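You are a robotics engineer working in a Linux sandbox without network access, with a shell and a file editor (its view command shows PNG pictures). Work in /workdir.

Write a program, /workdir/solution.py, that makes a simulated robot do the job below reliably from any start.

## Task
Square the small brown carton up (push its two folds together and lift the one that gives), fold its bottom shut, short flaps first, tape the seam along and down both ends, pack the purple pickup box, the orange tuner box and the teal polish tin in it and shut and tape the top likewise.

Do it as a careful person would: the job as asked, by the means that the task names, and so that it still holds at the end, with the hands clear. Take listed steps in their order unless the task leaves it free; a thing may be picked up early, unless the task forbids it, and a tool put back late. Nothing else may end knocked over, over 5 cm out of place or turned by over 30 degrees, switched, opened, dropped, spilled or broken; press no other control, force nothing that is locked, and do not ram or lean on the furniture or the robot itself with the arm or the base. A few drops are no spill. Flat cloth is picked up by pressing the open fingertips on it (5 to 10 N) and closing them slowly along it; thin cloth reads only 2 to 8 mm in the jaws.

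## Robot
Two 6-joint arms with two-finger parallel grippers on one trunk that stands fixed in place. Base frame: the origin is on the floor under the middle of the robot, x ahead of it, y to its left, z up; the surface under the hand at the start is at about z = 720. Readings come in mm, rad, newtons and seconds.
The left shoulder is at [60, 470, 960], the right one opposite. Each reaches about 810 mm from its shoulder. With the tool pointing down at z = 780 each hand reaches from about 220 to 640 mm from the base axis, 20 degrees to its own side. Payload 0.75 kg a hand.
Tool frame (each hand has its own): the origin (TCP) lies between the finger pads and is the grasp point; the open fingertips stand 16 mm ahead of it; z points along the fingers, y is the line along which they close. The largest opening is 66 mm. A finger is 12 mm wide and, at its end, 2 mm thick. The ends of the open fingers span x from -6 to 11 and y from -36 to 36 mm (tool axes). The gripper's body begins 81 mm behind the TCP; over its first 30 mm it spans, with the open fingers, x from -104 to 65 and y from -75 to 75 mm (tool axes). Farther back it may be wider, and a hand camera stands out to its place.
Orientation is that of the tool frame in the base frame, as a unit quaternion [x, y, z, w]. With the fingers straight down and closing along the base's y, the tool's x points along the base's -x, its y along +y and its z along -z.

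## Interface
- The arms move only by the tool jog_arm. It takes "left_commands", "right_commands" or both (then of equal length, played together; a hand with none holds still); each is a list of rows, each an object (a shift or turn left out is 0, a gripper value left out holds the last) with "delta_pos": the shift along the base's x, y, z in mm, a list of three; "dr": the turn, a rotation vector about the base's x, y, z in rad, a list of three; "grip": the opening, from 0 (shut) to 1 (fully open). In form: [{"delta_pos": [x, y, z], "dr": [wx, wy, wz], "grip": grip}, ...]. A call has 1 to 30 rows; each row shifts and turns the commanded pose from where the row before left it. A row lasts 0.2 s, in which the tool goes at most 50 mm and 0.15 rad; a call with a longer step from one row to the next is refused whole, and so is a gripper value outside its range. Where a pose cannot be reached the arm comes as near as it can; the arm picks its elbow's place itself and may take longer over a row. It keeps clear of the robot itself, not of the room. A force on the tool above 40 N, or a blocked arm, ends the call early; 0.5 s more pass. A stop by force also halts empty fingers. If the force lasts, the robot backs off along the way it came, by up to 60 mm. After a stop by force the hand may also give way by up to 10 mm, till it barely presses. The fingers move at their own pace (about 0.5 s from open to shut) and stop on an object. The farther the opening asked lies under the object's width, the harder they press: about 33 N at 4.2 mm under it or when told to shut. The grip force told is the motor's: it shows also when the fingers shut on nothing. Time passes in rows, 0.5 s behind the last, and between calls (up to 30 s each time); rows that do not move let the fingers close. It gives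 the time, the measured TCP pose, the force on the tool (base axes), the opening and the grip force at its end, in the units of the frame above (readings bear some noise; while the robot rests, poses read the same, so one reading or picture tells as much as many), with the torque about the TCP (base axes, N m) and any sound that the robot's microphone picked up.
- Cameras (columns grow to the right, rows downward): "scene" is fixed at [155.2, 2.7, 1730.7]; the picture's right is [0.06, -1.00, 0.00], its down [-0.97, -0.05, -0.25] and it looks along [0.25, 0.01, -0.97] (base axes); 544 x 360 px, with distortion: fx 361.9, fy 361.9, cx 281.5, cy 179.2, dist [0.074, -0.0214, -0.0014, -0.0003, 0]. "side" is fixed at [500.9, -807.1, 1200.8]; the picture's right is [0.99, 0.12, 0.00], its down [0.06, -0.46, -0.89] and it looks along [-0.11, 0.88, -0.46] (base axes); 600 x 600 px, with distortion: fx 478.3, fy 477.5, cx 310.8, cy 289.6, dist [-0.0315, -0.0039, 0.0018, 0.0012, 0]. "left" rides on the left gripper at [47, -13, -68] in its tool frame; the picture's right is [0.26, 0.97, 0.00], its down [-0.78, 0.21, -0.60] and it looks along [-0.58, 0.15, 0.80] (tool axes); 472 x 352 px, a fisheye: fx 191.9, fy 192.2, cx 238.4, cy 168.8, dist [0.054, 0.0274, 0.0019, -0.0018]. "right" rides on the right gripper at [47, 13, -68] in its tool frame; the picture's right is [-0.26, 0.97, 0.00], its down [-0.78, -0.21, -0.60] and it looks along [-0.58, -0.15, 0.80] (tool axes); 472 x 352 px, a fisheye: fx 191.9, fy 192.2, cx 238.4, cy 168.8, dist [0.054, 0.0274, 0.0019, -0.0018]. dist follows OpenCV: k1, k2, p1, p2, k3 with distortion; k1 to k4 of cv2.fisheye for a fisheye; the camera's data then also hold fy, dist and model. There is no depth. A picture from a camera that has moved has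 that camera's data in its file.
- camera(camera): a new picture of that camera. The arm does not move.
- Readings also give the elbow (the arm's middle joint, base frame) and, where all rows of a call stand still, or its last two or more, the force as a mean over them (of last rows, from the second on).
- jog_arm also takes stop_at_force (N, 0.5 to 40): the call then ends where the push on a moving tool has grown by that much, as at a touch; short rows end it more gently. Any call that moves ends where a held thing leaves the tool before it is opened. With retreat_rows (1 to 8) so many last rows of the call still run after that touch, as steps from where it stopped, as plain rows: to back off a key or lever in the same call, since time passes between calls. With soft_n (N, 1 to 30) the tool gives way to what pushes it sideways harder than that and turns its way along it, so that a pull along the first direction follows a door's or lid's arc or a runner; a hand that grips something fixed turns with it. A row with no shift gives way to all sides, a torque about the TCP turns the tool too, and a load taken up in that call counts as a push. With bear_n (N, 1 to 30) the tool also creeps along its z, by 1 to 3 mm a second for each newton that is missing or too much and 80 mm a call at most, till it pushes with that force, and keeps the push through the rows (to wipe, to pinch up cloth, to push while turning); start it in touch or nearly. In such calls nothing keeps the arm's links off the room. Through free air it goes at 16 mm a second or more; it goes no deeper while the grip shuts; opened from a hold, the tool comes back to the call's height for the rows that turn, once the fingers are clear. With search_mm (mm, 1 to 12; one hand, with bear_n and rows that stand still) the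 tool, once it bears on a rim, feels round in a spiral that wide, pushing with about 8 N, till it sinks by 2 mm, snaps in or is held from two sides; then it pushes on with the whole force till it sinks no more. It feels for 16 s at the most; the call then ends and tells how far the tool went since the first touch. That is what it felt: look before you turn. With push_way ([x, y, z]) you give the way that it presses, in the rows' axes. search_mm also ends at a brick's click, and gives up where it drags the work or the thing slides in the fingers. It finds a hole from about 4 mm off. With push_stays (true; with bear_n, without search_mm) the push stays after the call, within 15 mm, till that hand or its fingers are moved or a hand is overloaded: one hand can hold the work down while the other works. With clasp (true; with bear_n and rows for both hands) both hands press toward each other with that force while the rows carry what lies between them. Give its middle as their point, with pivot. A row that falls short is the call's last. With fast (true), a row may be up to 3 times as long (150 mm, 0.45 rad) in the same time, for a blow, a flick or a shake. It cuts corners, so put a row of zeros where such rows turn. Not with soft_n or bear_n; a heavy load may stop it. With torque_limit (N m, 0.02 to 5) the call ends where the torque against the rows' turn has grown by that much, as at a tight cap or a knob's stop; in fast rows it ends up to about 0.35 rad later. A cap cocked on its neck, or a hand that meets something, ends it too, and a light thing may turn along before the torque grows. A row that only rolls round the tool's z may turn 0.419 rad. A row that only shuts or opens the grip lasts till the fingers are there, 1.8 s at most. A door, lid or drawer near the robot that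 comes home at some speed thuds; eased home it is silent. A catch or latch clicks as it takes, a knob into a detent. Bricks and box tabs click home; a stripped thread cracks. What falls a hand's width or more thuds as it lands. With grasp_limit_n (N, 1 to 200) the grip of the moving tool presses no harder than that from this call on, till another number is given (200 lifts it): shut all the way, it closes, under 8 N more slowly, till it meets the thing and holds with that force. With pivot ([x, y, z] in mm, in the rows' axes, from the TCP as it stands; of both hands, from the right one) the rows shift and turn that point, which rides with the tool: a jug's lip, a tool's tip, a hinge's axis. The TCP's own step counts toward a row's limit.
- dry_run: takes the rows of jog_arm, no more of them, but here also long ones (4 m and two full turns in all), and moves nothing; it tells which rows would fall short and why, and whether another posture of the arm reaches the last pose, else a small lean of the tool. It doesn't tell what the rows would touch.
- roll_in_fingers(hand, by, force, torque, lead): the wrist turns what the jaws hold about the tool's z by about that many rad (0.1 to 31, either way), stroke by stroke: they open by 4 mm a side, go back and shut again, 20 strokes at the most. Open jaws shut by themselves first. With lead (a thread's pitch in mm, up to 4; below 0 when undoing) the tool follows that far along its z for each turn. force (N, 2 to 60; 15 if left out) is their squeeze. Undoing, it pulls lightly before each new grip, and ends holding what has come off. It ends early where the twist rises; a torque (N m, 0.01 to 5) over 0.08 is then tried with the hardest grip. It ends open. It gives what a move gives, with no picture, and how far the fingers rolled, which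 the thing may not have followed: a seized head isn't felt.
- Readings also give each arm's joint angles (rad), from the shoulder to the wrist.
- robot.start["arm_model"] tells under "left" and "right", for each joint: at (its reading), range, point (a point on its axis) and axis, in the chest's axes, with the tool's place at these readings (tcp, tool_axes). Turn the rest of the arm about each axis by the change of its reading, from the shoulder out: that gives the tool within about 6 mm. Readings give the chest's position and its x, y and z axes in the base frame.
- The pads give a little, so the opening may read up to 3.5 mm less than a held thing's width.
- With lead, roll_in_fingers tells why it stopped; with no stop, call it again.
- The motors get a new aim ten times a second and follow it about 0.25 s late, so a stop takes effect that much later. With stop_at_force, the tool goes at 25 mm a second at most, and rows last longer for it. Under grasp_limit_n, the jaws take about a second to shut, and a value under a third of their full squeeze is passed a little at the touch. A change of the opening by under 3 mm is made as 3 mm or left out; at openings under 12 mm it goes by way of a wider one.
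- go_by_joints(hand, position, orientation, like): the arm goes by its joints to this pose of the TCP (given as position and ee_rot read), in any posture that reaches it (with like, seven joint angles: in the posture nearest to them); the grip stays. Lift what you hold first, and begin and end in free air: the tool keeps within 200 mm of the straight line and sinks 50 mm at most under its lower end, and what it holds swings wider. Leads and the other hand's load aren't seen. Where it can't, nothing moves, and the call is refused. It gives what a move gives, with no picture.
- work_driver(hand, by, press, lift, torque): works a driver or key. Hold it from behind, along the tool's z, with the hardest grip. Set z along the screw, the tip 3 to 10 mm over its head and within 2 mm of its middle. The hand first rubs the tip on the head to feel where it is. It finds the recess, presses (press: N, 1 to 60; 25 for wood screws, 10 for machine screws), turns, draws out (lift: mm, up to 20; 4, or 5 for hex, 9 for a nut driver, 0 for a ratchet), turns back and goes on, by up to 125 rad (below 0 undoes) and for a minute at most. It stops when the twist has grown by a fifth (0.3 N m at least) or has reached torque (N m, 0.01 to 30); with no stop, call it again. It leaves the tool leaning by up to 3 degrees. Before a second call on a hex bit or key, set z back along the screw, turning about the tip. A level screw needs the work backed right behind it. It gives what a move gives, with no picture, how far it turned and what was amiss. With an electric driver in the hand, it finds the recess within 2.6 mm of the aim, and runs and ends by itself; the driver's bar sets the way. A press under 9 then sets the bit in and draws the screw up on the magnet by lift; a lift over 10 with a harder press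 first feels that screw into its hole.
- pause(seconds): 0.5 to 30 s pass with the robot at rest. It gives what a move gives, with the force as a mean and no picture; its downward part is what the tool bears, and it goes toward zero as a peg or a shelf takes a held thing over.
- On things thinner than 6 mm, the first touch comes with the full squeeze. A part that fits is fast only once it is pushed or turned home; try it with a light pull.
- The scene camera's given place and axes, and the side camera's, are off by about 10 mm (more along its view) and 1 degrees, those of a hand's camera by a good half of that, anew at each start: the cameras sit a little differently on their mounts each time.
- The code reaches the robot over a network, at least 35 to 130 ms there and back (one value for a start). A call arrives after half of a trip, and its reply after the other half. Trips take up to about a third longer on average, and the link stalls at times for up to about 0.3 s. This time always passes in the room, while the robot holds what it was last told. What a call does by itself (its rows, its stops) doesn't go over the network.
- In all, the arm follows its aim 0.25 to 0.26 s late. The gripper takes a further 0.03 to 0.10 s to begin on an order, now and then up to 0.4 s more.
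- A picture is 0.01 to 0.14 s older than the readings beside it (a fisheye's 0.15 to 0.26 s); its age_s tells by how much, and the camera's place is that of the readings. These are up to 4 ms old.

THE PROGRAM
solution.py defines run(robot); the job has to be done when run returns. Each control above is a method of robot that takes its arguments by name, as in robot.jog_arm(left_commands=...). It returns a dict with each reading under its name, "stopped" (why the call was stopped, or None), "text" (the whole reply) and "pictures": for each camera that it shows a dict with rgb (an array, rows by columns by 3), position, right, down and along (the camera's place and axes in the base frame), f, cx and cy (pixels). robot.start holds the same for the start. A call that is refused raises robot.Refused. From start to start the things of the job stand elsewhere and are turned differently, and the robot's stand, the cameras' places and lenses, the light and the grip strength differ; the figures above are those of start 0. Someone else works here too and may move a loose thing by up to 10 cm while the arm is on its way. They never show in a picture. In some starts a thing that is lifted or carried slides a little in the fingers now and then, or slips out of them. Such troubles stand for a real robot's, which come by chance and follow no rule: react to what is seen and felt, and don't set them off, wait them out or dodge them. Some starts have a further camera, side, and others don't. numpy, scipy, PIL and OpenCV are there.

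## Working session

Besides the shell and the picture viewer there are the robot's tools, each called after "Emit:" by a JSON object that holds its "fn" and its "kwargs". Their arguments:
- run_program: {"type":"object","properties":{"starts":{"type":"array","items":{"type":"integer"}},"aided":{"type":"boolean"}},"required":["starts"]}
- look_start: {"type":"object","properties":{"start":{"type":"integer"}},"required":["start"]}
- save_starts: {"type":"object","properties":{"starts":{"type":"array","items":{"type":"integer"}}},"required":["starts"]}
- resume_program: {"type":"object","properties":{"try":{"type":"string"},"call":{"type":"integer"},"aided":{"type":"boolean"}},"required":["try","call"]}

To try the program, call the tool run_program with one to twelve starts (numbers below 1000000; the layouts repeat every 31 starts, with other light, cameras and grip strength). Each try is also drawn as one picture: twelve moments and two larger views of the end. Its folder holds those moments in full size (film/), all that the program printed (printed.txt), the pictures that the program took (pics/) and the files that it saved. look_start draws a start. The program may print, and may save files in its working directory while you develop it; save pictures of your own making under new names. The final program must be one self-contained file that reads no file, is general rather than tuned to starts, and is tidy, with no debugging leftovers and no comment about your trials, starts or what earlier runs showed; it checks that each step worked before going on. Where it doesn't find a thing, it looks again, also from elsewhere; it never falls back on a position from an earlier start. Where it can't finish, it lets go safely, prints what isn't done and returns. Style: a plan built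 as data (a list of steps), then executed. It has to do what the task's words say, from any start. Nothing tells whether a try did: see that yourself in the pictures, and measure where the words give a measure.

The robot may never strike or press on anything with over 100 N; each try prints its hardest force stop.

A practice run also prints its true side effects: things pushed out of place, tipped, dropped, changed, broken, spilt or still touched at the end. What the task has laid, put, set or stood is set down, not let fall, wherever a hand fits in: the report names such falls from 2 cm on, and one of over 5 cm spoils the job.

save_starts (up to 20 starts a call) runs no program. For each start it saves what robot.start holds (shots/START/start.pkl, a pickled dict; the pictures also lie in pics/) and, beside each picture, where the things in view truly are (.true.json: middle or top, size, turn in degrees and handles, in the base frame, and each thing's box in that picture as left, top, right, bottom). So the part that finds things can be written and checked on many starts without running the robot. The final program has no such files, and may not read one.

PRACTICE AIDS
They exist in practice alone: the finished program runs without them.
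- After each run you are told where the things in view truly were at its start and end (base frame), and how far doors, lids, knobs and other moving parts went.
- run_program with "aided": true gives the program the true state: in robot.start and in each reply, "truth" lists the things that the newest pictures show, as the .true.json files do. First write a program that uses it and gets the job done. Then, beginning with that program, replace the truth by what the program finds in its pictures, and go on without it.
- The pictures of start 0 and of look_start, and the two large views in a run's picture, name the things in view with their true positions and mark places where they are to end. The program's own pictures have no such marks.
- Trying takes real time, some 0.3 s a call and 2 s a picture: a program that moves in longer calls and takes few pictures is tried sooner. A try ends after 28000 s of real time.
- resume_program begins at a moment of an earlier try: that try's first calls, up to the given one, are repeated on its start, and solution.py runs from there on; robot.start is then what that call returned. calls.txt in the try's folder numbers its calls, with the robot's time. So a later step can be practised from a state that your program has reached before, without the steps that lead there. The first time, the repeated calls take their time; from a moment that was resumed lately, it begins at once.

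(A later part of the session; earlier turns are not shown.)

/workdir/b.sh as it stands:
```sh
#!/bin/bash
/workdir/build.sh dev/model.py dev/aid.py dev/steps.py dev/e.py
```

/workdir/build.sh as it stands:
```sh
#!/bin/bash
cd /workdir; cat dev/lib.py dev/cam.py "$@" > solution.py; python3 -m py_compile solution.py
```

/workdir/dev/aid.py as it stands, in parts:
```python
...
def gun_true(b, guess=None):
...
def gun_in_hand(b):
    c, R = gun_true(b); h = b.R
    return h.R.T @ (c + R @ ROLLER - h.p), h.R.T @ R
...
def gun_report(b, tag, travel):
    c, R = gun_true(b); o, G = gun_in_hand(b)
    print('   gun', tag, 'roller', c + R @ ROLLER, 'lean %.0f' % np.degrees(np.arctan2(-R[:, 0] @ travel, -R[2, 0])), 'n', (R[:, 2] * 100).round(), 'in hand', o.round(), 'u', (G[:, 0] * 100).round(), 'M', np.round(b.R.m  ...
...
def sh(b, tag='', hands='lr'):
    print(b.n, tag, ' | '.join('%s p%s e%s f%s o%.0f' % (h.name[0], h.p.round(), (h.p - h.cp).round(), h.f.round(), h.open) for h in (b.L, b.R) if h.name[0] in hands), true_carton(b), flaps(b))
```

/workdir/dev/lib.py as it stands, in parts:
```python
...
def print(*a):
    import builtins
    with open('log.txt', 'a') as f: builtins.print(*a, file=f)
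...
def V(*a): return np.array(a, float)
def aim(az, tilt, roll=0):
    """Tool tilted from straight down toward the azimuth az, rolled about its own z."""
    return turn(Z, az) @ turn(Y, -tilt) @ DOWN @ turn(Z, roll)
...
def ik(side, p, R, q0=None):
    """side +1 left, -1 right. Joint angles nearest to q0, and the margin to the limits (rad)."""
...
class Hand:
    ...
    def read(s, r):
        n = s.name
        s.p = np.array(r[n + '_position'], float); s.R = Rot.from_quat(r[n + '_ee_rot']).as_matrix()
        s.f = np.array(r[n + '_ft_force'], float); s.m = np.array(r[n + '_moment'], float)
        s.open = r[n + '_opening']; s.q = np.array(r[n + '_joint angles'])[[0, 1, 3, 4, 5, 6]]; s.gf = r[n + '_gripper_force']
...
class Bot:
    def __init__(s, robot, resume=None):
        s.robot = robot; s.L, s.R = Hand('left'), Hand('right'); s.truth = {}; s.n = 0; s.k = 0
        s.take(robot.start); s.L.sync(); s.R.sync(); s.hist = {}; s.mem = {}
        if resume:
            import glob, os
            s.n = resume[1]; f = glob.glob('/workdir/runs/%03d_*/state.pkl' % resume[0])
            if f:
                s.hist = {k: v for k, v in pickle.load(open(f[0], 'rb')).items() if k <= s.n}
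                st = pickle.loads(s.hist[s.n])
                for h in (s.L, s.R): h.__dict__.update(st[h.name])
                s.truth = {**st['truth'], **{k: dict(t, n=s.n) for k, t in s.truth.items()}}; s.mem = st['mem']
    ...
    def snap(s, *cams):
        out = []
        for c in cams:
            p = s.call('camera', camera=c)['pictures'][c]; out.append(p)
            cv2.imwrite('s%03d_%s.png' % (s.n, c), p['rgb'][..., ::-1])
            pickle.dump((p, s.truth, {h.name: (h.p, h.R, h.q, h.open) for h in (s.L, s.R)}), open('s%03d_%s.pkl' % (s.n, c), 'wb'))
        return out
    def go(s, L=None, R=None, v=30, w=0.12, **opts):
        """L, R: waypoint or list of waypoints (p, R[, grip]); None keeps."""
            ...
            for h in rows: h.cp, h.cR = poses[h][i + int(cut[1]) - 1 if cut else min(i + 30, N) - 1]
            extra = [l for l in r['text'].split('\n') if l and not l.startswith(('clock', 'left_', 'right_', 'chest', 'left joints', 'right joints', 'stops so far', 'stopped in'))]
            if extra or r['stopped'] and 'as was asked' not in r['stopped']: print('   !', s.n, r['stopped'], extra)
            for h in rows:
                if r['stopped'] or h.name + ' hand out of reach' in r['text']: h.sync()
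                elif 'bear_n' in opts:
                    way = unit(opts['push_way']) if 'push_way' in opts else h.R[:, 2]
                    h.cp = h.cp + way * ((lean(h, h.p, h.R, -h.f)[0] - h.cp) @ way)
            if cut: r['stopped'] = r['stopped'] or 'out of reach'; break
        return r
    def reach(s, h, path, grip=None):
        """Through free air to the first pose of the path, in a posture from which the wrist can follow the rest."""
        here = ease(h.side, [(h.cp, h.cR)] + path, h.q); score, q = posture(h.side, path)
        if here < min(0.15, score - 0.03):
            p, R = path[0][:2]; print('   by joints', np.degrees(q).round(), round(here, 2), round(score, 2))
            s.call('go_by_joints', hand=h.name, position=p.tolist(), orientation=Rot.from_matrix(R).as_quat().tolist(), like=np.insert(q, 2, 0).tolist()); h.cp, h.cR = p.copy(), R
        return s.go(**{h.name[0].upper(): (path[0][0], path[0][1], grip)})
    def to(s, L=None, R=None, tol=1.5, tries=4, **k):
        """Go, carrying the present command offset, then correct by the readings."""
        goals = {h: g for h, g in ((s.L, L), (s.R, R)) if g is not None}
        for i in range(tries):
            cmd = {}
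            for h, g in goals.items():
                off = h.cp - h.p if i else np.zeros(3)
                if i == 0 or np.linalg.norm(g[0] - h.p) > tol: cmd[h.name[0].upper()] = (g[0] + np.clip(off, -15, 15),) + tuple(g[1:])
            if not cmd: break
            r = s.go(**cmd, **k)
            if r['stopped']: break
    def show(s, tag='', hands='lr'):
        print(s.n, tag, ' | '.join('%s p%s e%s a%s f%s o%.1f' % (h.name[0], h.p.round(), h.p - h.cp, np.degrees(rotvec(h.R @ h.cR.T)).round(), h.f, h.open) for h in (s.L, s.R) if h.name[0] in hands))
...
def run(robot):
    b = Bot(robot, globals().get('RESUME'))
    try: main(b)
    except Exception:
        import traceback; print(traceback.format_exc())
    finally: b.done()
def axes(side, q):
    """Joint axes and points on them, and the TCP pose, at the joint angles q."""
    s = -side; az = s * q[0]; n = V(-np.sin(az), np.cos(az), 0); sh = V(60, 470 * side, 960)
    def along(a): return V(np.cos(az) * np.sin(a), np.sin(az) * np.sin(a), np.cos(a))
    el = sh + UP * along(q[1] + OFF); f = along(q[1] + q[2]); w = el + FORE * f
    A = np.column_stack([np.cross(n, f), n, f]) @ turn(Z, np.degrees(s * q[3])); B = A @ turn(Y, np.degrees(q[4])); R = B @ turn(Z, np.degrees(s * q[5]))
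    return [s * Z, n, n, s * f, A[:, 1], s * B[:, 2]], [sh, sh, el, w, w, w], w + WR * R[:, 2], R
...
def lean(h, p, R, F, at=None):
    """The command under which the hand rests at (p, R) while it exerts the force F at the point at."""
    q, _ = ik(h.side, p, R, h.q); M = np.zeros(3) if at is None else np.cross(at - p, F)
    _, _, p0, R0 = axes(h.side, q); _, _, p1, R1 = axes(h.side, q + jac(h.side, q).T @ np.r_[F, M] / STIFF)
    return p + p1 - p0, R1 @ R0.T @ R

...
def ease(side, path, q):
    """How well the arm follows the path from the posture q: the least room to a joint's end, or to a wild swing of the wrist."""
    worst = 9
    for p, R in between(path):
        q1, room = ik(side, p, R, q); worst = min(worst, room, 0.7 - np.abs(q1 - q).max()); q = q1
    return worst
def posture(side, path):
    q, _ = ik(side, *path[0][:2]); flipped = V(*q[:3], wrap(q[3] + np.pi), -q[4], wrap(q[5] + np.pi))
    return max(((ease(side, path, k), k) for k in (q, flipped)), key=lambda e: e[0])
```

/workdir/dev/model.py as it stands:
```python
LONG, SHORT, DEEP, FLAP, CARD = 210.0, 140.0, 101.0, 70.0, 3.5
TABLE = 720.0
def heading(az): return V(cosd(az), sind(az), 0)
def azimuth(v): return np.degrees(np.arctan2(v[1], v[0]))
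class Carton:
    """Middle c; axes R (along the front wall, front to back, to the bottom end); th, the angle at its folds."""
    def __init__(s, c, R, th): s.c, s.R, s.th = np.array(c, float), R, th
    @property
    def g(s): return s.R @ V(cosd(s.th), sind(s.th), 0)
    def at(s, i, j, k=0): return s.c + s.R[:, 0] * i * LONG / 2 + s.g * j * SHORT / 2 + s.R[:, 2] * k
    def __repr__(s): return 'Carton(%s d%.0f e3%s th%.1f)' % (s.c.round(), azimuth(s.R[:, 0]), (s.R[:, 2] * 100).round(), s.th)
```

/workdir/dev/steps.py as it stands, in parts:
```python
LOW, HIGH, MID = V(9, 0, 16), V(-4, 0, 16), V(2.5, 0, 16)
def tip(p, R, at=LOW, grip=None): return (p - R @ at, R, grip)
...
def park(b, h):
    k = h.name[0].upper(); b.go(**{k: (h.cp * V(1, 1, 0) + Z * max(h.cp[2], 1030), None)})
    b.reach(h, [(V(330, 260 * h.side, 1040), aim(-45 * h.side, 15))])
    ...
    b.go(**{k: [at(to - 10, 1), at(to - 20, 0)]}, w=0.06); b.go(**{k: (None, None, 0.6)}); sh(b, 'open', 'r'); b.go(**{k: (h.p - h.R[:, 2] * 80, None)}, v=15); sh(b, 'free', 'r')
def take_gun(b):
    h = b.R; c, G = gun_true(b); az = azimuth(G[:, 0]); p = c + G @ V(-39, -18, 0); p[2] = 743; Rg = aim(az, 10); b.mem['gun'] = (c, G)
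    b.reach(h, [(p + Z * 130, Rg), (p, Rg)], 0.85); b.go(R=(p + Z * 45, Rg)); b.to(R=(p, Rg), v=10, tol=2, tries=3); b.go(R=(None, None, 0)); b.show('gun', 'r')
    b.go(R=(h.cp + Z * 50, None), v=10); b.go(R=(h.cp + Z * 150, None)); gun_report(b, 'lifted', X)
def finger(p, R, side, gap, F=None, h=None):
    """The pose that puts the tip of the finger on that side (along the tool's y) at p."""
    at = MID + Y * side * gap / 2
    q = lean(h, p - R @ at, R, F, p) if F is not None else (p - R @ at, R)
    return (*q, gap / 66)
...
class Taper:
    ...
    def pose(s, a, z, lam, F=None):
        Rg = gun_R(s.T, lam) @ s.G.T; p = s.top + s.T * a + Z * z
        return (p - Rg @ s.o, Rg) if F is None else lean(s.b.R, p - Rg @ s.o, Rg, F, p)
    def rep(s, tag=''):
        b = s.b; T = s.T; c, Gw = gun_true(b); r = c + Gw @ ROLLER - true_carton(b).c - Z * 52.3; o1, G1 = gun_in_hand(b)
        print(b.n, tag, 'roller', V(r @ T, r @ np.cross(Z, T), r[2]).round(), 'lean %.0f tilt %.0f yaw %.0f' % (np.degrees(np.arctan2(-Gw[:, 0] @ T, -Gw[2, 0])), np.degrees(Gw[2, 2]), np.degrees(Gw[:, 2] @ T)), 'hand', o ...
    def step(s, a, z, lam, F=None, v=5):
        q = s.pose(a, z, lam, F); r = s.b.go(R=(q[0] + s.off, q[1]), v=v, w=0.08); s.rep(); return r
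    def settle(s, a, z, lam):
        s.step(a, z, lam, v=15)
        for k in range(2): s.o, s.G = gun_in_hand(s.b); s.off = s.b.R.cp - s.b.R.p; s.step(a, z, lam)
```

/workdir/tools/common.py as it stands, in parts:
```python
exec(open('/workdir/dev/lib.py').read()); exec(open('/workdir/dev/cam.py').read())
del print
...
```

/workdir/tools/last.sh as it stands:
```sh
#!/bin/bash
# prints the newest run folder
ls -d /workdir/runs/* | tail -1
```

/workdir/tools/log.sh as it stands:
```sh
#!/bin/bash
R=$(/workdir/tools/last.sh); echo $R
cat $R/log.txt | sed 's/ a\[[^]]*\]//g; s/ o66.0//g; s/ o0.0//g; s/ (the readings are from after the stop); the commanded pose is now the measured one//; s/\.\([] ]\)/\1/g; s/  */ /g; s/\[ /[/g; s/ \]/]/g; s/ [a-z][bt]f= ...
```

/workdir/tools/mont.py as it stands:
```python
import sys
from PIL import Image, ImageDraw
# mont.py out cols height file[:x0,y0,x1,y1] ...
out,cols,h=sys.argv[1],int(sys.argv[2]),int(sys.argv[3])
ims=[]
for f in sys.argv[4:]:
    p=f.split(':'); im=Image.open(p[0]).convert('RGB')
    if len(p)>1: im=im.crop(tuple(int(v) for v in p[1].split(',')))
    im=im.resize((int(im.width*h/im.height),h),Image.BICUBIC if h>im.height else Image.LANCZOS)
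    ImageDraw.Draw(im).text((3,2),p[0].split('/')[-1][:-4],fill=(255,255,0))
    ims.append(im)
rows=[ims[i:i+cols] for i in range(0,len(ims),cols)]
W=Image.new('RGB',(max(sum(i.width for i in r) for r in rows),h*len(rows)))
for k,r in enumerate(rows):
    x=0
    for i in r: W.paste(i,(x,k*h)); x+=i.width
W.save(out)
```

```bash
cd /workdir; python3 - <<'E'
import cv2, json, glob
print(open('shots/0/pics/000_scene.true.json').read()[:6000])
E
```

```text
{"time_s": 0.0, "things": [{"name": "small brown carton", "centre": [357.0, -93.0, 722.0], "size": [210.0, 101.0, 4.0], "yaw": -82.0, "tilt": 0, "foot_top_z": [720.0, 723.0]}, {"name": "purple pickup box", "centre": [366.0, 298.0, 749.0], "size": [100.0, 55.0, 40.0], "yaw": 46.0, "tilt": 0, "foot_top_z": [729.0, 769.0], "box": [150, 171, 193, 213]}, {"name": "small brown carton inside", "top": [313.0, -99.0, 793.0], "size": [198.0, 128.0], "yaw": -82.0}, {"name": "orange tuner box", "centre": [431.0, 228.0, 751.0], "size": [95.0, 50.0, 45.0], "yaw": 39.0, "tilt": 0, "foot_top_z": [729.0, 774.0], "box": [191, 161, 217, 190]}, {"name": "teal polish tin", "centre": [496.0, 158.0, 754.0], "size": [52.0, 52.0, 50.0], "yaw": 43.0, "tilt": 0, "foot_top_z": [729.0, 779.0], "box": [216, 138, 237, 162]}, {"name": "small brown carton left wall", "centre": [352.0, -58.0, 728.0], "moves": "turns", "axis": [-0.99, -0.14, 0.0], "pivot": [362.0, -127.0, 729.0], "now": 2.0, "shut_open": [90.0, 0.0], "box": [273, 188, 326, 225]}, {"name": "order board", "centre": [431.0, 228.0, 724.0], "size": [150.0, 290.0, 9.0], "yaw": 43.0, "tilt": 0, "foot_top_z": [720.0, 729.0], "box": [144, 124, 257, 225]}, {"name": "small brown carton left bottom flap", "centre": [270.0, -70.0, 728.0], "handles": [[246.0, -96.0, 729.0]], "moves": "turns", "axis":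 [0.14, -0.99, 0.03], "pivot": [305.0, -65.0, 728.0], "now": 0.0, "shut_open": [90.0, 0.0], "box": [277, 219, 329, 250]}, {"name": "small brown carton front bottom flap", "centre": [271.0, -105.0, 722.0], "handles": [[239.0, -75.0, 722.0]], "moves": "turns", "axis": [-0.14, 0.99, 0.0], "pivot": [307.0, -100.0, 722.0], "now": 0.0, "shut_open": [90.0, 0.0], "box": [280, 221, 354, 252]}, {"name": "small brown carton left top flap", "centre": [433.0, -46.0, 728.0], "handles": [[460.0, -42.0, 728.0]], "moves": "turns", "axis": [-0.14, 0.99, -0.03], "pivot": [398.0, -51.0, 728.0], "now": 0.0, "shut_open": [90.0, 0.0], "box": [273, 164, 318, 191]}, {"name": "small brown carton front top flap", "centre": [442.0, -80.0, 722.0], "handles": [[469.0, -77.0, 722.0]], "moves": "turns", "axis": [0.14, -0.99, 0.0], "pivot": [407.0, -85.0, 722.0], "now": 0.0, "shut_open": [90.0, 0.0]}, {"name": "small brown carton back wall", "centre": [377.0, -231.0, 731.0], "moves": "turns", "axis": [-0.99, -0.14, 0.0], "pivot": [391.0, -335.0, 729.0], "now": 178.0, "shut_open": [90.0, 0.0], "box": [323, 179, 397, 222]}, {"name": "small brown carton back bottom flap", "centre": [291.0, -243.0, 731.0], "handles": [[269.0, -281.0, 731.0]], "moves": "turns", "axis": [0.14, -0.99, 0.0], "pivot": [326.0, -238.0, 731.0], "now": 0.0, "shut_open": [90.0, 0.0], "box": [328, 215, 405, 247]}, {"name": "small brown carton back top flap", "centre": [462.0, -219.0, 731.0], "handles": [[489.0, -215.0, 731.0]], "moves": "turns", "axis": [-0.14, 0.99, 0.0], "pivot": [427.0, -224.0, 731.0], "now": 0.0, "shut_open": [90.0, 0.0], "box": [375, 156, 394, 179]}, {"name": "small brown carton right wall", "centre": [382.0, -266.0, 724.0], "moves": "turns", "axis": [-0.99, -0.14, 0.0], "pivot": [372.0, -197.0, 723.0], "now": 2.0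, "shut_open": [90.0, 0.0]}, {"name": "small brown carton right bottom flap", "centre": [300.0, -278.0, 724.0], "handles": [[270.0, -259.0, 723.0]], "moves": "turns", "axis": [-0.14, 0.99, -0.03], "pivot": [335.0, -273.0, 724.0], "now": -0.0, "shut_open": [90.0, 0.0]}]}
```

View /workdir/runs/036_start8/film.png

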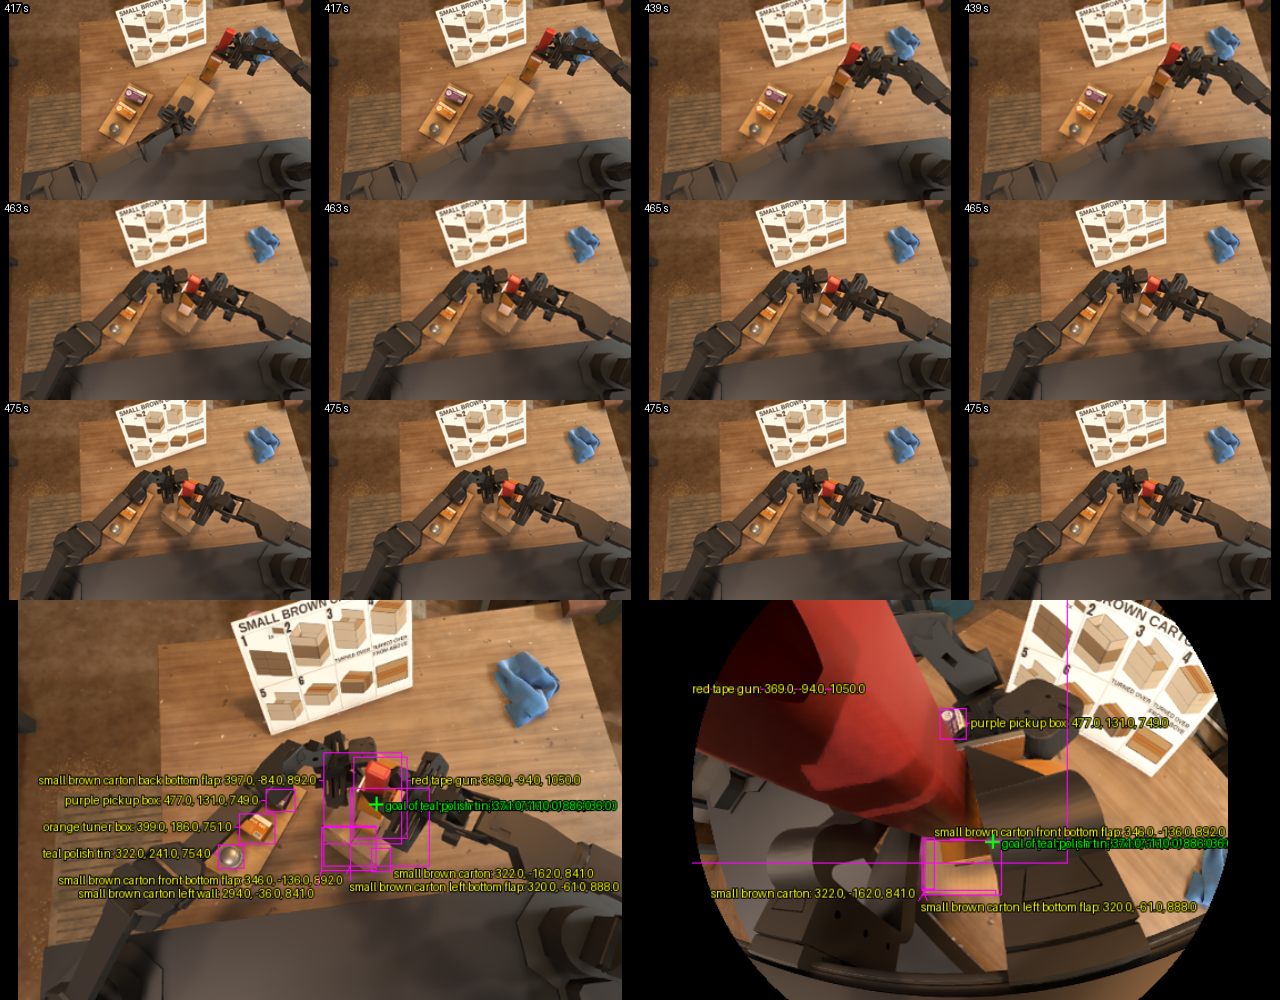

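```bash
cd /workdir; cat runs/033_start8/log.txt | cut -c1-260 | tail -32; sed -n '/^def main/,$p' runs/033_start8/solution.py; sed -n '/^def main/,$p' runs/034_start8/solution.py;  sed -n '/^def main/,$p' runs/035_start8/solution.py
```

```text
   by joints [ 37. -13. 109.   2.  69.  -9.] -0.3 0.7
148 start l p[415. -35. 961.] e[ -3.   1. -10.] f[-3.  3.  0.] o0 | r p[ 301. -183.  952.] e[ 6.  0. 10.] f[-0. -0.  1.] o0 Carton([ 382. -111.  841.] d-40 e3[  0.   0. 100.] th88.4) kb=26 fb=-2 ft=2 lb=80 rb=86
149 phi0 l p[400. -50. 948.] e[ 8.  8. -6.] f[-0.  3.  3.] o0 | r p[ 317. -168.  964.] e[ 2. -2.  4.] f[-3. -4. -1.] o0 Carton([ 380. -113.  841.] d-39 e3[  0.   0. 100.] th88.4) kb=26 fb=4 ft=2 lb=80 rb=86
150 phi10 l p[401. -51. 946.] e[32. 21.  4.] f[ 1. 10. 10.] o0 | r p[ 323. -162.  964.] e[-1. -5.  2.] f[-7. -9.  1.] o0 Carton([ 383. -113.  841.] d-39 e3[  0.   0. 100.] th88.3) kb=29 kt=2 fb=10 ft=1 lb=81 rb=87
151 phi25 l p[408. -48. 946.] e[42. 28.  9.] f[-1. 19. 14.] o0 | r p[ 335. -154.  963.] e[ 2. -8.  6.] f[ -8. -14.   7.] o0 Carton([ 390. -109.  841.] d-39 e3[  0.   0. 100.] th88.7) kb=30 kt=7 fb=14 ft=-2 lb=82 rb=86
152 phi45 l p[393. -61. 933.] e[25. 15.  3.] f[3. 4. 7.] o0 | r p[ 345. -137.  950.] e[ 3. -3.  6.] f[-3. -5.  2.] o0 Carton([ 381. -114.  841.] d-40 e3[  0.   0. 100.] th89.9) kb=53 fb=40 lb=87 rb=87
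153 phi65 l p[389. -67. 923.] e[16. 10.  4.] f[0. 5. 8.] o0 | r p[ 353. -127.  937.] e[ 5. -3.  8.] f[-3. -5.  5.] o0 Carton([ 381. -114.  841.] d-40 e3[  0.   0. 100.] th89.9) kb=72 fb=57 lb=88 rb=88
154 phi90 l p[385. -73. 913.] e[ 8.  2. 15.] f[-4.  8. 15.] o0 | r p[ 357. -123.  913.] e[ 6. -3. 10.] f[-1. -2.  5.] o0 Carton([ 378. -118.  841.] d-40 e3[  0.   0. 100.] th89.7) kb=90 kt=-4 fb=83 ft=4 lb=90 rb=90
157 free l p[383. -74. 992.] e[ -2.  -1. -10.] f[-4.  4. -2.] o0 | r p[ 358. -122.  995.] e[ 2.  1. -7.] f[ 0.  0. -2.] o0 Carton([ 378. -114.  841.] d-39 e3[  0.   0. 100.] th89.7) kb=52 fb=48 ft=2 lb=87 rb=87
   by joints [ 37. -13. 109.   2.  69.  -9.] 0.08 0.7
168 gun r p[ 334. -538.  742.] e[3.2 4.5 9.7] a[1. 0. 2.] f[1.  0.8 3.4] o22.5
   gun lifted roller [ 478.1 -623.1  848.9] lean -61 n [ 41. -22.  88.] in hand [-154.  -44.  101.] u [-82.  -5.  57.] M [ 1. 22. -1.]
def main(b):
    L, R = b.L, b.R; b.go(L=(L.cp + Z * 40, None), R=(R.cp + Z * 70, None))
    m = true_carton(b); fl = flap_frames(m, False); e = -m.R[:, 0] * 20
    def one(h, f, az, roll, p, F=0):
        H, o = f; n = o * cosd(p) + Z * sind(p); pt = H + e + 55 * (Z * cosd(p) - o * sind(p)) + 6 * n; Rg = aim(az, np.interp(p, (0, 90), (50, 40)), roll)
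        return (*lean(h, pt - Rg @ MID, Rg, -n * F, pt), 0)
    azs = [-100, 80]; park(b, R); park(b, L)
    for h, f, az in zip((L, R), fl, azs): p = one(h, f, az, 0, -25); b.reach(h, [(p[0] + Z * 70, p[1]), p, one(h, f, az, 0, 90)], 0)
    b.to(L=one(L, fl[0], azs[0], 0, 5), R=one(R, fl[1], azs[1], 0, -25), tries=3); sh(b, 'start')
    for pl, pr, Fl, Fr in ((30, 0, 2, 1), (40, 10, 7, 7), (45, 25, 8, 9), (55, 45, 7, 7), (70, 65, 5, 5), (90, 90, 6, 6)):
        b.go(L=one(L, fl[0], azs[0], 0, pl, Fl), R=one(R, fl[1], azs[1], 0, pr, Fr), v=6); sh(b, 'phi%d' % pr)
    b.snap('side'); b.call('pause', seconds=6); b.go(L=(L.p + Z * 90, None), R=(R.p + Z * 90, None)); sh(b, 'free'); b.snap('side')
    park(b, L); park(b, R); take_gun(b); b.snap('side')
def main(b):
    L, R = b.L, b.R; m = true_carton(b); T = -m.R[:, 0]; top = m.c + Z * 52.3; o, G = gun_in_hand(b)
    def roll(s, z, lam, F=None):
        Rg = gun_R(T, lam) @ G.T; p = top + T * s + Z * z
        return (p - Rg @ o, Rg) if F is None else lean(R, p - Rg @ o, Rg, F, p)
    def rep(tag):
        c, Gw = gun_true(b); r = c + Gw @ ROLLER - true_carton(b).c - Z * 52.3; o1, G1 = gun_in_hand(b)
        print(b.n, tag, 'roller', V(r @ T, r @ np.cross(Z, T), r[2]).round(), 'lean %.0f' % np.degrees(np.arctan2(-Gw[:, 0] @ T, -Gw[2, 0])), 'hand', o1.round(), 'fR', V(R.f @ T, R.f[2]).round(), 'fL', V(L.f @ T, L.f[2]).round(), true_carton(b), flaps(b))
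        for k, t in b.truth.items():
            if 'tape' in k and k != 'red tape gun': print(k, t)
    Rl = aim(azimuth(-T), 38); p = top + T * 55
    b.reach(L, [tip(p + Z * 110, Rl, MID), tip(p, Rl, MID)], 1); b.to(L=tip(p + Z * 70, Rl, MID), tries=3); off = (L.cp - L.p) * V(1, 1, 0)
    q = lean(L, p + Z * 4 - Rl @ MID, Rl, -Z * 8); b.go(L=(q[0] + off, q[1]), v=8); sh(b, 'held', 'l')
    b.go(R=(R.cp + Z * 120, None)); b.reach(R, [roll(-190, 0, -10), roll(-135, -45, -10), roll(0, 11, 0), roll(120, -40, 50)]); rep('turned'); o, G = gun_in_hand(b)
    b.to(R=roll(-140, -45, -10), v=15, tries=3); off = R.cp - R.p; rep('near'); o, G = gun_in_hand(b)
    def step(s, z, lam, F, tag=''): q = roll(s, z, lam, F); b.go(R=(q[0] + off, q[1]), v=5); rep(tag)
    step(-119, -45, -10, T * 2); step(-119, -45, -10, T * 4); b.snap('side'); step(-119, -20, -10, T * 4); step(-119, 0, -10, T * 3); b.snap('side')
    step(-116, 8, -5, T * 2 - Z * 2); step(-108, 11, 0, T - Z * 4); step(-80, 11, 0, T - Z * 6); step(-30, 11, 0, T - Z * 6); b.snap('side', 'scene', 'left', 'right')
def main(b):
    t = Taper(b); T = t.T
    for lam, F in ((-10, 7), (-35, 4), (-35, 8), (-60, 5), (-60, 10)):
        print('try', lam, F); t.settle(-135, -60, lam); t.step(-119, -60, lam, T * F); r = t.step(-119, -15, lam, T * F)
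        if 'rip' in r['text']: break
        t.step(-135, -15, lam)
    b.snap('side')
```

```bash
cd /workdir
python3 - <<'E'
import re
s=open('dev/steps.py').read()
a=s.index('def take_gun'); b=s.index('def finger')
s=s[:a]+'''def take_gun(b, u=-36, tilt=10):
    h = b.R; c, G = gun_true(b); az = azimuth(G[:, 0]); p = c + G @ V(u, -18, 0); p[2] = 741; b.mem['gun'] = (c, G)
    for d in (0, 3, -3, 6, -6, 9, -9, 12, -12, 15, -15):
        Rg = aim(az + d, tilt, 180); path = [(p + Z * 130, Rg), (p, Rg)]
        if ease(-1, path, ik(-1, *path[0])[0]) > 0.06: break
    print('gun az', az, d, np.degrees(ik(-1, p, Rg)[0]))
    b.reach(h, path, 0.85); b.go(R=(p + Z * 45, Rg)); b.to(R=(p, Rg), v=10, tol=2, tries=3); b.go(R=(None, None, 0)); b.show('gun', 'r')
    b.go(R=(h.cp + Z * 50, None), v=10); b.go(R=(h.cp + Z * 150, None)); gun_report(b, 'lifted', X)
'''+s[b:]
open('dev/steps.py','w').write(s)
E
cat > dev/e.py <<'E'
RESUME=(33,158)
def main(b):
    L, R = b.L, b.R
    park(b, L); park(b, R); take_gun(b); b.snap('side', 'right')
    b.go(R=(R.cp + Z * 120, None)); t = Taper(b); T = t.T
    b.reach(R, [t.pose(-200, 20, -10), t.pose(-135, -45, -10), t.pose(0, 11, 0), t.pose(120, -40, 55)]); t.rep('turned'); print(np.degrees(R.q)); gun_report(b, 'turned', T)
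    b.snap('side', 'right', 'scene')
E
./b.sh
```

```text
(no output)
```

Emit:
{"fn": "resume_program", "kwargs": {"try": "033_start8", "call": 158, "aided": true}}

```text
start 8: the program ran to its end; ended at 406 s after 19 calls; force stops 1, the hardest at 48 N; side effects: none; picture: runs/037_start8/film.png
truly, at the start (base frame, mm): small brown carton middle [357.0, -88.0, 722.0], turned -96.0 degrees; purple pickup box middle [477.0, 131.0, 749.0], turned -122.0 degrees; small brown carton inside top [313.0, -84.0, 793.0], turned -96.0 degrees; orange tuner box middle [399.0, 186.0, 751.0], turned -129.0 degrees; teal polish tin middle [322.0, 241.0, 754.0], turned -125.0 degrees; order board middle [399.0, 186.0, 724.0], turned -125.0 degrees; small brown carton left wall middle [361.0, -53.0, 728.0], turned to 2.0 degrees (shut 90.0, open 0.0); small brown carton left bottom flap middle [279.0, -45.0, 728.0], turned to 0.0 degrees (shut 90.0, open 0.0); small brown carton front bottom flap middle [271.0, -79.0, 722.0], turned to 0.0 degrees (shut 90.0, open 0.0); small brown carton left top flap middle [443.0, -62.0, 728.0], turned to 0.0 degrees (shut 90.0, open 0.0); small brown carton front top flap middle [443.0, -98.0, 722.0], turned to 0.0 degrees (shut 90.0, open 0.0); small brown carton back wall middle [342.0, -227.0, 731.0], turned to 178.0 degrees (shut 90.0, open 0.0); small brown carton back bottom flap middle [256.0, -218.0, 731.0], turned to 0.0 degrees (shut 90.0, open 0.0); small brown carton back top flap middle [428.0, -237.0, 731.0], turned to 0.0 degrees (shut 90.0, open 0.0); small brown carton right wall middle [338.0, -263.0, 724.0], turned to 2.0 degrees (shut 90.0, open 0.0); small brown carton right bottom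 flap middle [256.0, -254.0, 724.0], turned to -0.0 degrees (shut 90.0, open 0.0)
truly, at the end (base frame, mm): small brown carton middle [333.0, -170.0, 841.0], turned -39.0 degrees; purple pickup box middle [477.0, 131.0, 749.0], turned -122.0 degrees; small brown carton inside top [378.0, -114.0, 886.0], turned -39.0 degrees; orange tuner box middle [399.0, 186.0, 751.0], turned -129.0 degrees; teal polish tin middle [322.0, 241.0, 754.0], turned -125.0 degrees; order board middle [399.0, 186.0, 724.0], turned -125.0 degrees; red tape gun middle [390.0, -537.0, 749.0], turned -17.0 degrees; small brown carton left bottom flap middle [323.0, -69.0, 890.0], turned to 86.7 degrees (shut 90.0, open 0.0); small brown carton left wall middle [296.0, -47.0, 841.0], turned to 89.7 degrees (shut 90.0, open 0.0); small brown carton back bottom flap middle [407.0, -81.0, 914.0], turned to 51.8 degrees (shut 90.0, open 0.0); small brown carton back wall middle [424.0, -59.0, 841.0], turned to 90.3 degrees (shut 90.0, open 0.0); small brown carton left top flap middle [296.0, -47.0, 759.0], turned to -0.0 degrees (shut 90.0, open 0.0); small brown carton front bottom flap middle [350.0, -149.0, 916.0], turned to 47.7 degrees (shut 90.0, open 0.0); small brown carton back top flap middle [425.0, -59.0, 755.0], turned to -0.8 degrees (shut 90.0, open 0.0)
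truly, parts that move: small brown carton left wall turns from 90 (shut) to 0 (open) degrees: 2 at the start, 2 to 89.9 on the way, 89.7 at the end; small brown carton left bottom flap turns from 90 (shut) to 0 (open) degrees: 0 at the start, 0 to 90 on the way, 86.7 at the end; small brown carton front bottom flap turns from 90 (shut) to 0 (open) degrees: 0 at the start, -1.5 to 83.5 on the way, 47.7 at the end; small brown carton left top flap turns from 90 (shut) to 0 (open) degrees: 0 at the start, 0 to 0 on the way, -0 at the end; small brown carton front top flap turns from 90 (shut) to 0 (open) degrees: 0 at the start, -1.5 to 4.4 on the way, 1.6 at the end; small brown carton back wall turns from 90 (shut) to 0 (open) degrees: 178 at the start, 90.1 to 178 on the way, 90.3 at the end; small brown carton back bottom flap turns from 90 (shut) to 0 (open) degrees: 0 at the start, 0 to 90.3 on the way, 51.8 at the end; small brown carton back top flap turns from 90 (shut) to 0 (open) degrees: 0 at the start, -3.8 to 7.1 on the way, -0.8 at the end
```

```bash
cd /workdir; tools/log.sh; R=$(tools/last.sh); python3 tools/mont.py view/m.png 3 400 $R/s*.png
```

```text
/workdir/runs/037_start8

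 by joints [37 -13 109 2 69 -9] 0.08 0.7
gun az -16.99575832931987 -6 [-12.9 19.6 142.2 -11.7 8.6 -158.5]
 ! 166 stopped in row 5 (right hand): the force on the tool passed its limit at 48 N []
167 gun r p[352 -540 786] e[0.2 0 0] f[0.7 -0.5 -0.9]
 gun lifted roller [510.8 -628.4 749] lean -90 n [0 -0 100] in hand [131 19 260] u [98 -9 20] M [-2 -5 1]
 by joints [-52 -3 121 -108 -99 74] -1.61 -1.28
174 turned roller [-428 314 -145] lean 90 tilt 57 yaw 0 hand [262 -240 94] fR [-1 1] fL [-0 0] [378 -114 841] kb=52 fb=48 ft=2 lb=87 rb=87
[-52.1 -2.6 121.1 -108.6 -98.4 73.7]
 gun turned roller [510.8 -628.4 749] lean 90 n [0 -0 100] in hand [262 -240 94] u [-32 -90 31] M [-1 -4 -8]
```

View /workdir/view/m.png

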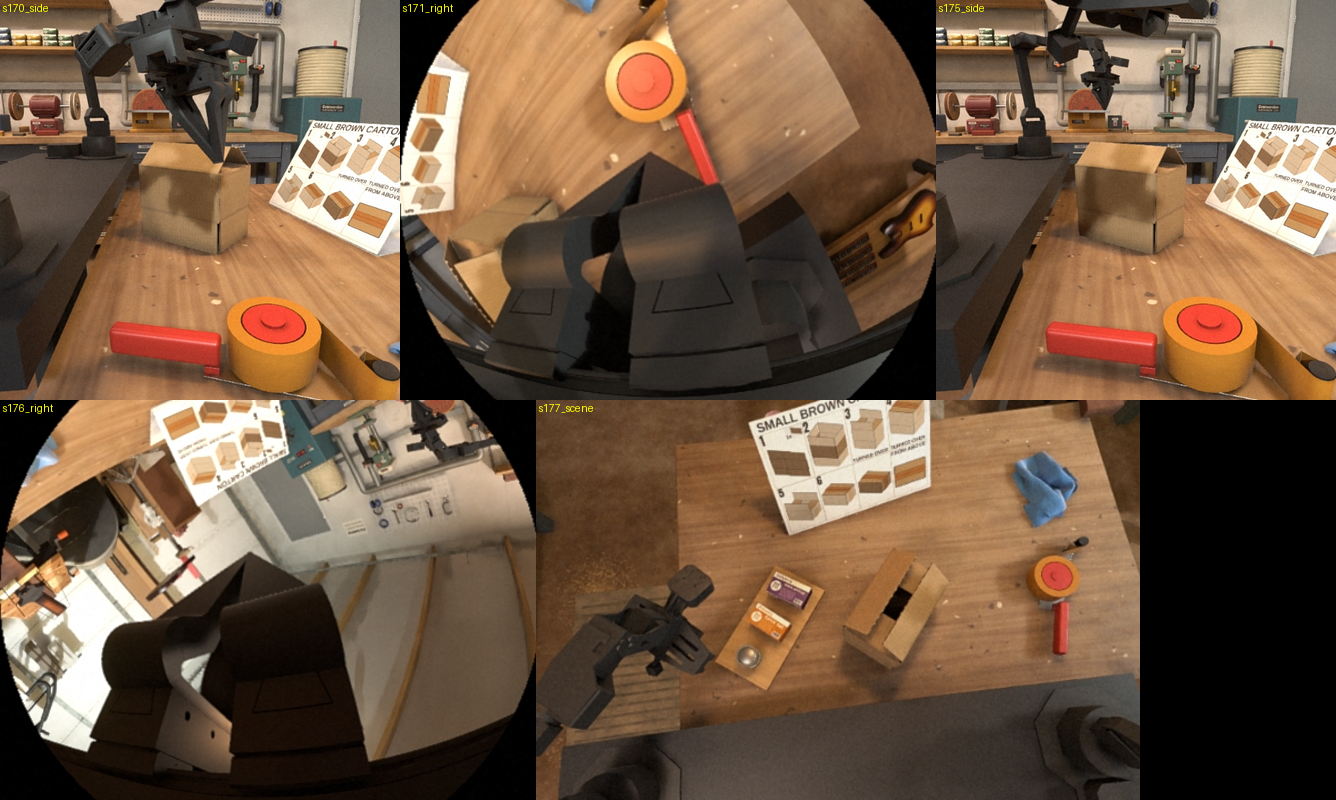

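```bash
cd /workdir; python3 - <<'E'
s=open('dev/lib.py').read()
s=s.replace("""            if cut: r['stopped'] = r['stopped'] or 'out of reach'; break
""","""            if cut: r['stopped'] = r['stopped'] or 'out of reach'
            if r['stopped'] and 'as was asked' not in r['stopped'] and s.strict: raise RuntimeError(r['stopped'])
            if cut: break
""").replace("s.hist = {}; s.mem = {}","s.hist = {}; s.mem = {}; s.strict = True").replace("print(traceback.format_exc())","print(traceback.format_exc()[-400:]); b.snap('side', 'scene')")
open('dev/lib.py','w').write(s)
s=open('dev/steps.py').read()
s=s.replace("def take_gun(b, u=-36, tilt=10)","def take_gun(b, u=-46, tilt=0)").replace("b.reach(h, path, 0.85); b.go(R=(p + Z * 45, Rg)); b.to(R=(p, Rg), v=10, tol=2, tries=3)","b.reach(h, path, 0.75); b.to(R=(p + Z * 70, Rg), tries=2); b.snap('right', 'side'); b.go(R=(h.cp - Z * 60, None), v=5); b.to(R=(p, Rg), v=10, tol=2, tries=3)")
open('dev/steps.py','w').write(s)
E
./b.sh
```

```text
(no output)
```

Emit:
{"fn": "resume_program", "kwargs": {"try": "033_start8", "call": 158, "aided": true}}

```text
start 8: the program ran to its end; ended at 404 s after 22 calls; force stops 0; side effects: tape gun is still touched; picture: runs/038_start8/film.png
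truly, at the start (base frame, mm): small brown carton middle [357.0, -88.0, 722.0], turned -96.0 degrees; purple pickup box middle [477.0, 131.0, 749.0], turned -122.0 degrees; small brown carton inside top [313.0, -84.0, 793.0], turned -96.0 degrees; orange tuner box middle [399.0, 186.0, 751.0], turned -129.0 degrees; teal polish tin middle [322.0, 241.0, 754.0], turned -125.0 degrees; order board middle [399.0, 186.0, 724.0], turned -125.0 degrees; small brown carton left wall middle [361.0, -53.0, 728.0], turned to 2.0 degrees (shut 90.0, open 0.0); small brown carton left bottom flap middle [279.0, -45.0, 728.0], turned to 0.0 degrees (shut 90.0, open 0.0); small brown carton front bottom flap middle [271.0, -79.0, 722.0], turned to 0.0 degrees (shut 90.0, open 0.0); small brown carton left top flap middle [443.0, -62.0, 728.0], turned to 0.0 degrees (shut 90.0, open 0.0); small brown carton front top flap middle [443.0, -98.0, 722.0], turned to 0.0 degrees (shut 90.0, open 0.0); small brown carton back wall middle [342.0, -227.0, 731.0], turned to 178.0 degrees (shut 90.0, open 0.0); small brown carton back bottom flap middle [256.0, -218.0, 731.0], turned to 0.0 degrees (shut 90.0, open 0.0); small brown carton back top flap middle [428.0, -237.0, 731.0], turned to 0.0 degrees (shut 90.0, open 0.0); small brown carton right wall middle [338.0, -263.0, 724.0], turned to 2.0 degrees (shut 90.0, open 0.0); small brown carton right bottom flap middle [256.0, -254.0, 724.0], turned to -0.0 degrees (shut 90.0, open 0.0)
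truly, at the end (base frame, mm): small brown carton middle [333.0, -170.0, 841.0], turned -39.0 degrees; purple pickup box middle [477.0, 131.0, 749.0], turned -122.0 degrees; small brown carton inside top [378.0, -114.0, 886.0], turned -39.0 degrees; orange tuner box middle [399.0, 186.0, 751.0], turned -129.0 degrees; teal polish tin middle [322.0, 241.0, 754.0], turned -125.0 degrees; red tape gun middle [382.0, -542.0, 1033.0], turned -27.0 degrees; order board middle [399.0, 186.0, 724.0], turned -125.0 degrees; small brown carton left bottom flap middle [323.0, -69.0, 890.0], turned to 86.7 degrees (shut 90.0, open 0.0); small brown carton left wall middle [296.0, -47.0, 841.0], turned to 89.7 degrees (shut 90.0, open 0.0); small brown carton back bottom flap middle [407.0, -81.0, 914.0], turned to 51.8 degrees (shut 90.0, open 0.0); small brown carton back wall middle [424.0, -59.0, 841.0], turned to 90.3 degrees (shut 90.0, open 0.0); small brown carton front bottom flap middle [350.0, -149.0, 916.0], turned to 47.7 degrees (shut 90.0, open 0.0); small brown carton left top flap middle [296.0, -47.0, 759.0], turned to -0.0 degrees (shut 90.0, open 0.0); small brown carton right bottom flap middle [434.0, -159.0, 890.0], turned to 87.1 degrees (shut 90.0, open 0.0); small brown carton right wall middle [461.0, -182.0, 841.0], turned to 89.7 degrees (shut 90.0, open 0.0); small brown carton back top flap middle [425.0, -59.0, 755.0], turned to -0.8 degrees (shut 90.0, open 0.0)
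truly, parts that move: small brown carton left wall turns from 90 (shut) to 0 (open) degrees: 2 at the start, 2 to 89.7 on the way, 89.7 at the end; small brown carton left bottom flap turns from 90 (shut) to 0 (open) degrees: 0 at the start, 0 to 86.7 on the way, 86.7 at the end; small brown carton front bottom flap turns from 90 (shut) to 0 (open) degrees: 0 at the start, 0 to 47.7 on the way, 47.7 at the end; small brown carton left top flap turns from 90 (shut) to 0 (open) degrees: 0 at the start, 0 to 0 on the way, -0 at the end; small brown carton front top flap turns from 90 (shut) to 0 (open) degrees: 0 at the start, 0 to 1.6 on the way, 1.6 at the end; small brown carton back wall turns from 90 (shut) to 0 (open) degrees: 178 at the start, 90.3 to 178 on the way, 90.3 at the end; small brown carton back bottom flap turns from 90 (shut) to 0 (open) degrees: 0 at the start, 0 to 51.8 on the way, 51.8 at the end; small brown carton back top flap turns from 90 (shut) to 0 (open) degrees: 0 at the start, -0.8 to 0 on the way, -0.8 at the end
```

```bash
cd /workdir; tools/log.sh; R=$(tools/last.sh); python3 tools/mont.py view/m.png 4 330 $R/s*.png
```

```text
/workdir/runs/038_start8

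 by joints [37 -13 109 2 69 -9] 0.08 0.7
gun az -16.99575832931987 -9 [-14.1 20.9 137.1 0 22 -168.1]
172 gun r p[327 -536 741] e[-0.2 3.6 8.7] f[-1 0.8 0.1] o21.9
 gun lifted roller [451 -642.6 828.8] lean -51 n [50 -31 81] in hand [164 40 98] u [83 4 56] M [-2 22 0]
 by joints [6 19 74 54 60 -62] 0.06 0.34
^^^^^^^^^^^^^^^^^^^^^^^^^^^^
 File "solution.py", line 77, in call
 return s.take(getattr(s.robot, name)(**k))
 ~~~~~~~~~~~~~~~~~~~~~~^^^^^
 ~~~~~~~~~~~~^^
Refused: it found no way there; nothing moved
```

View /workdir/view/m.png

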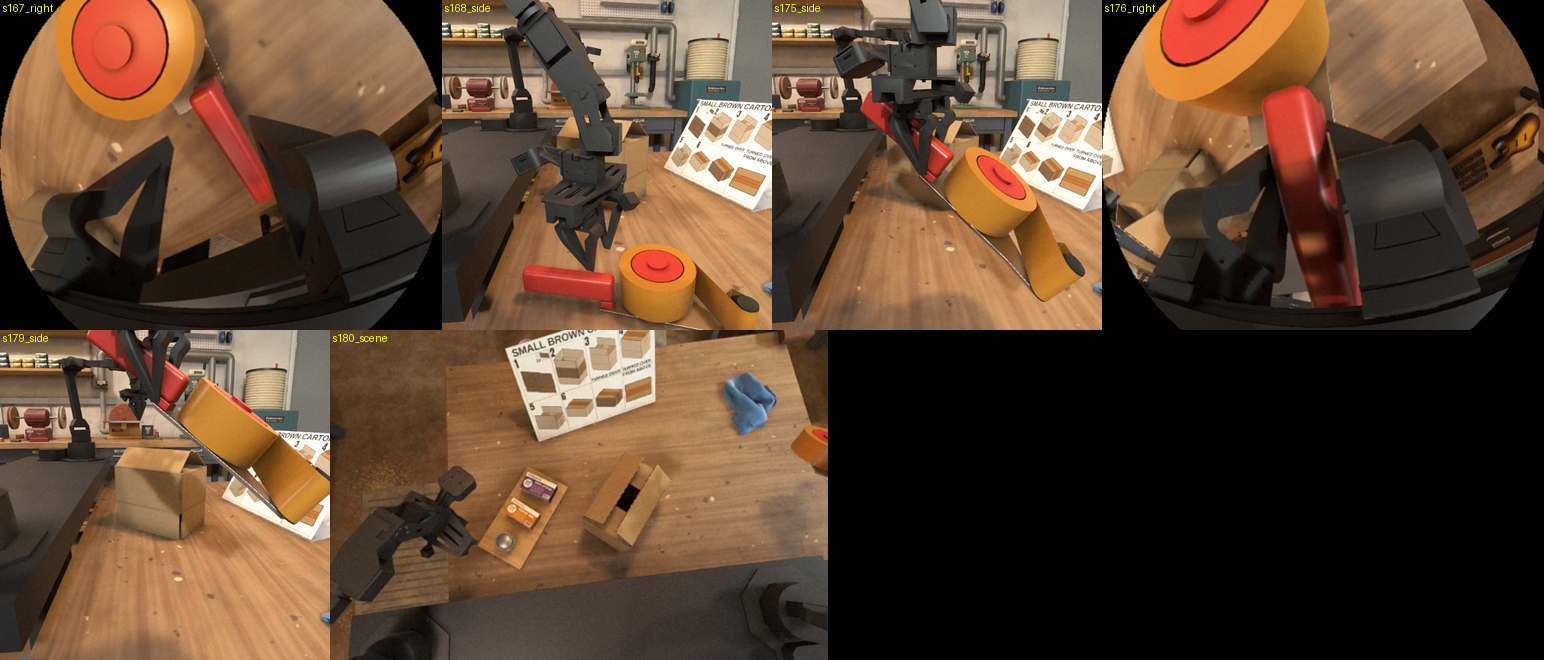

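```bash
cd /workdir; python3 - <<'E'
s=open('dev/lib.py').read()
s=s.replace("""    def to(s, L=None""","""    def swing(s, h, path, **k):
        score, q = posture(h.side, path); q0, _ = ik(h.side, h.cp, h.cR, h.q); n = int(np.abs(q - q0).max() / 0.1) + 2
        way = [axes(h.side, q0 + (q - q0) * f)[2:] for f in np.linspace(0, 1, n)[1:]]; print('   swing', np.degrees(q0).round(), np.degrees(q).round(), round(score, 2))
        return s.go(**{h.name[0].upper(): way + [path[0][:2]]}, v=25, w=0.12, **k)
    def to(s, L=None""")
s=s.replace("traceback.format_exc()[-400:]","traceback.format_exc()[-250:]")
open('dev/lib.py','w').write(s)
E
cat > dev/e.py <<'E'
RESUME=(38,177)
def main(b):
    L, R = b.L, b.R; t = Taper(b); T = t.T; n = np.cross(Z, T)
    b.swing(R, [t.pose(-200, 20, -10), t.pose(-135, -45, -10), t.pose(0, 11, 0), t.pose(120, -40, 55)]); t.rep('turned'); print(np.degrees(R.q)); b.snap('side')
    Rl = aim(azimuth(-T), 38); p = t.top + T * 55
    b.reach(L, [tip(p + Z * 110, Rl, MID), tip(p, Rl, MID)], 1); b.to(L=tip(p + Z * 70, Rl, MID), tries=3); off = (L.cp - L.p) * V(1, 1, 0)
    q = lean(L, p + Z * 4 - Rl @ MID, Rl, -Z * 8); b.go(L=(q[0] + off, q[1]), v=8); sh(b, 'held', 'l')
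    t.o, t.G = gun_in_hand(b); t.settle(-140, -55, -15); b.snap('left')
    t.step(-119, -55, -15, T * 3); t.step(-119, -55, -15, T * 7); r = t.step(-119, -20, -15, T * 7); b.snap('side'); r = t.step(-119, -5, -12, T * 5)
    t.step(-116, 8, -8, T * 2 - Z * 4); t.step(-108, 11, -4, T * 1 - Z * 6); t.step(-60, 11, 0, T * 2 - Z * 6); t.step(10, 11, 0, T * 2 - Z * 6)
    b.go(L=(L.p + Z * 25 + T * 20, None), v=8); t.rep('left off'); b.go(L=(L.cp + Z * 40 + T * 40 - n * 60, None)); b.snap('side', 'left')
    Rl = aim(-95, 42); p = t.top - T * 25 - n * 48
    b.go(L=tip(p + Z * 50 - n * 60, Rl, MID, 0)); t.step(55, 11, 5, T * 2 - Z * 6)
    b.to(L=tip(p + Z * 20, Rl, MID), tries=3); off = (L.cp - L.p) * V(1, 1, 0); q = lean(L, p - Rl @ MID, Rl, -Z * 10); b.go(L=(q[0] + off, q[1]), v=8); t.rep('left on')
    t.step(100, 11, 20, T * 2 - Z * 6); t.step(108, 11, 30, T * 2 - Z * 6); t.step(116, 8, 42, -T * 3 - Z * 5); t.step(119, 0, 55, -T * 6 - Z * 2); b.snap('side', 'scene')
    t.step(119, -25, 60, -T * 7 - Z * 2); t.step(119, -55, 60, -T * 7 - Z * 2); b.snap('side')
    for lam in (50, 40, 30, 20): t.step(119, -55, lam, -T * 6)
    b.snap('side'); t.step(160, -50, 20); t.step(200, 0, 20); b.snap('side', 'scene')
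E
./b.sh; tail -4 runs/038_start8/calls.txt
```

```text
176 401.8 s camera
177 403.2 s jog_arm
178 403.8 s camera
179 404.0 s camera
```

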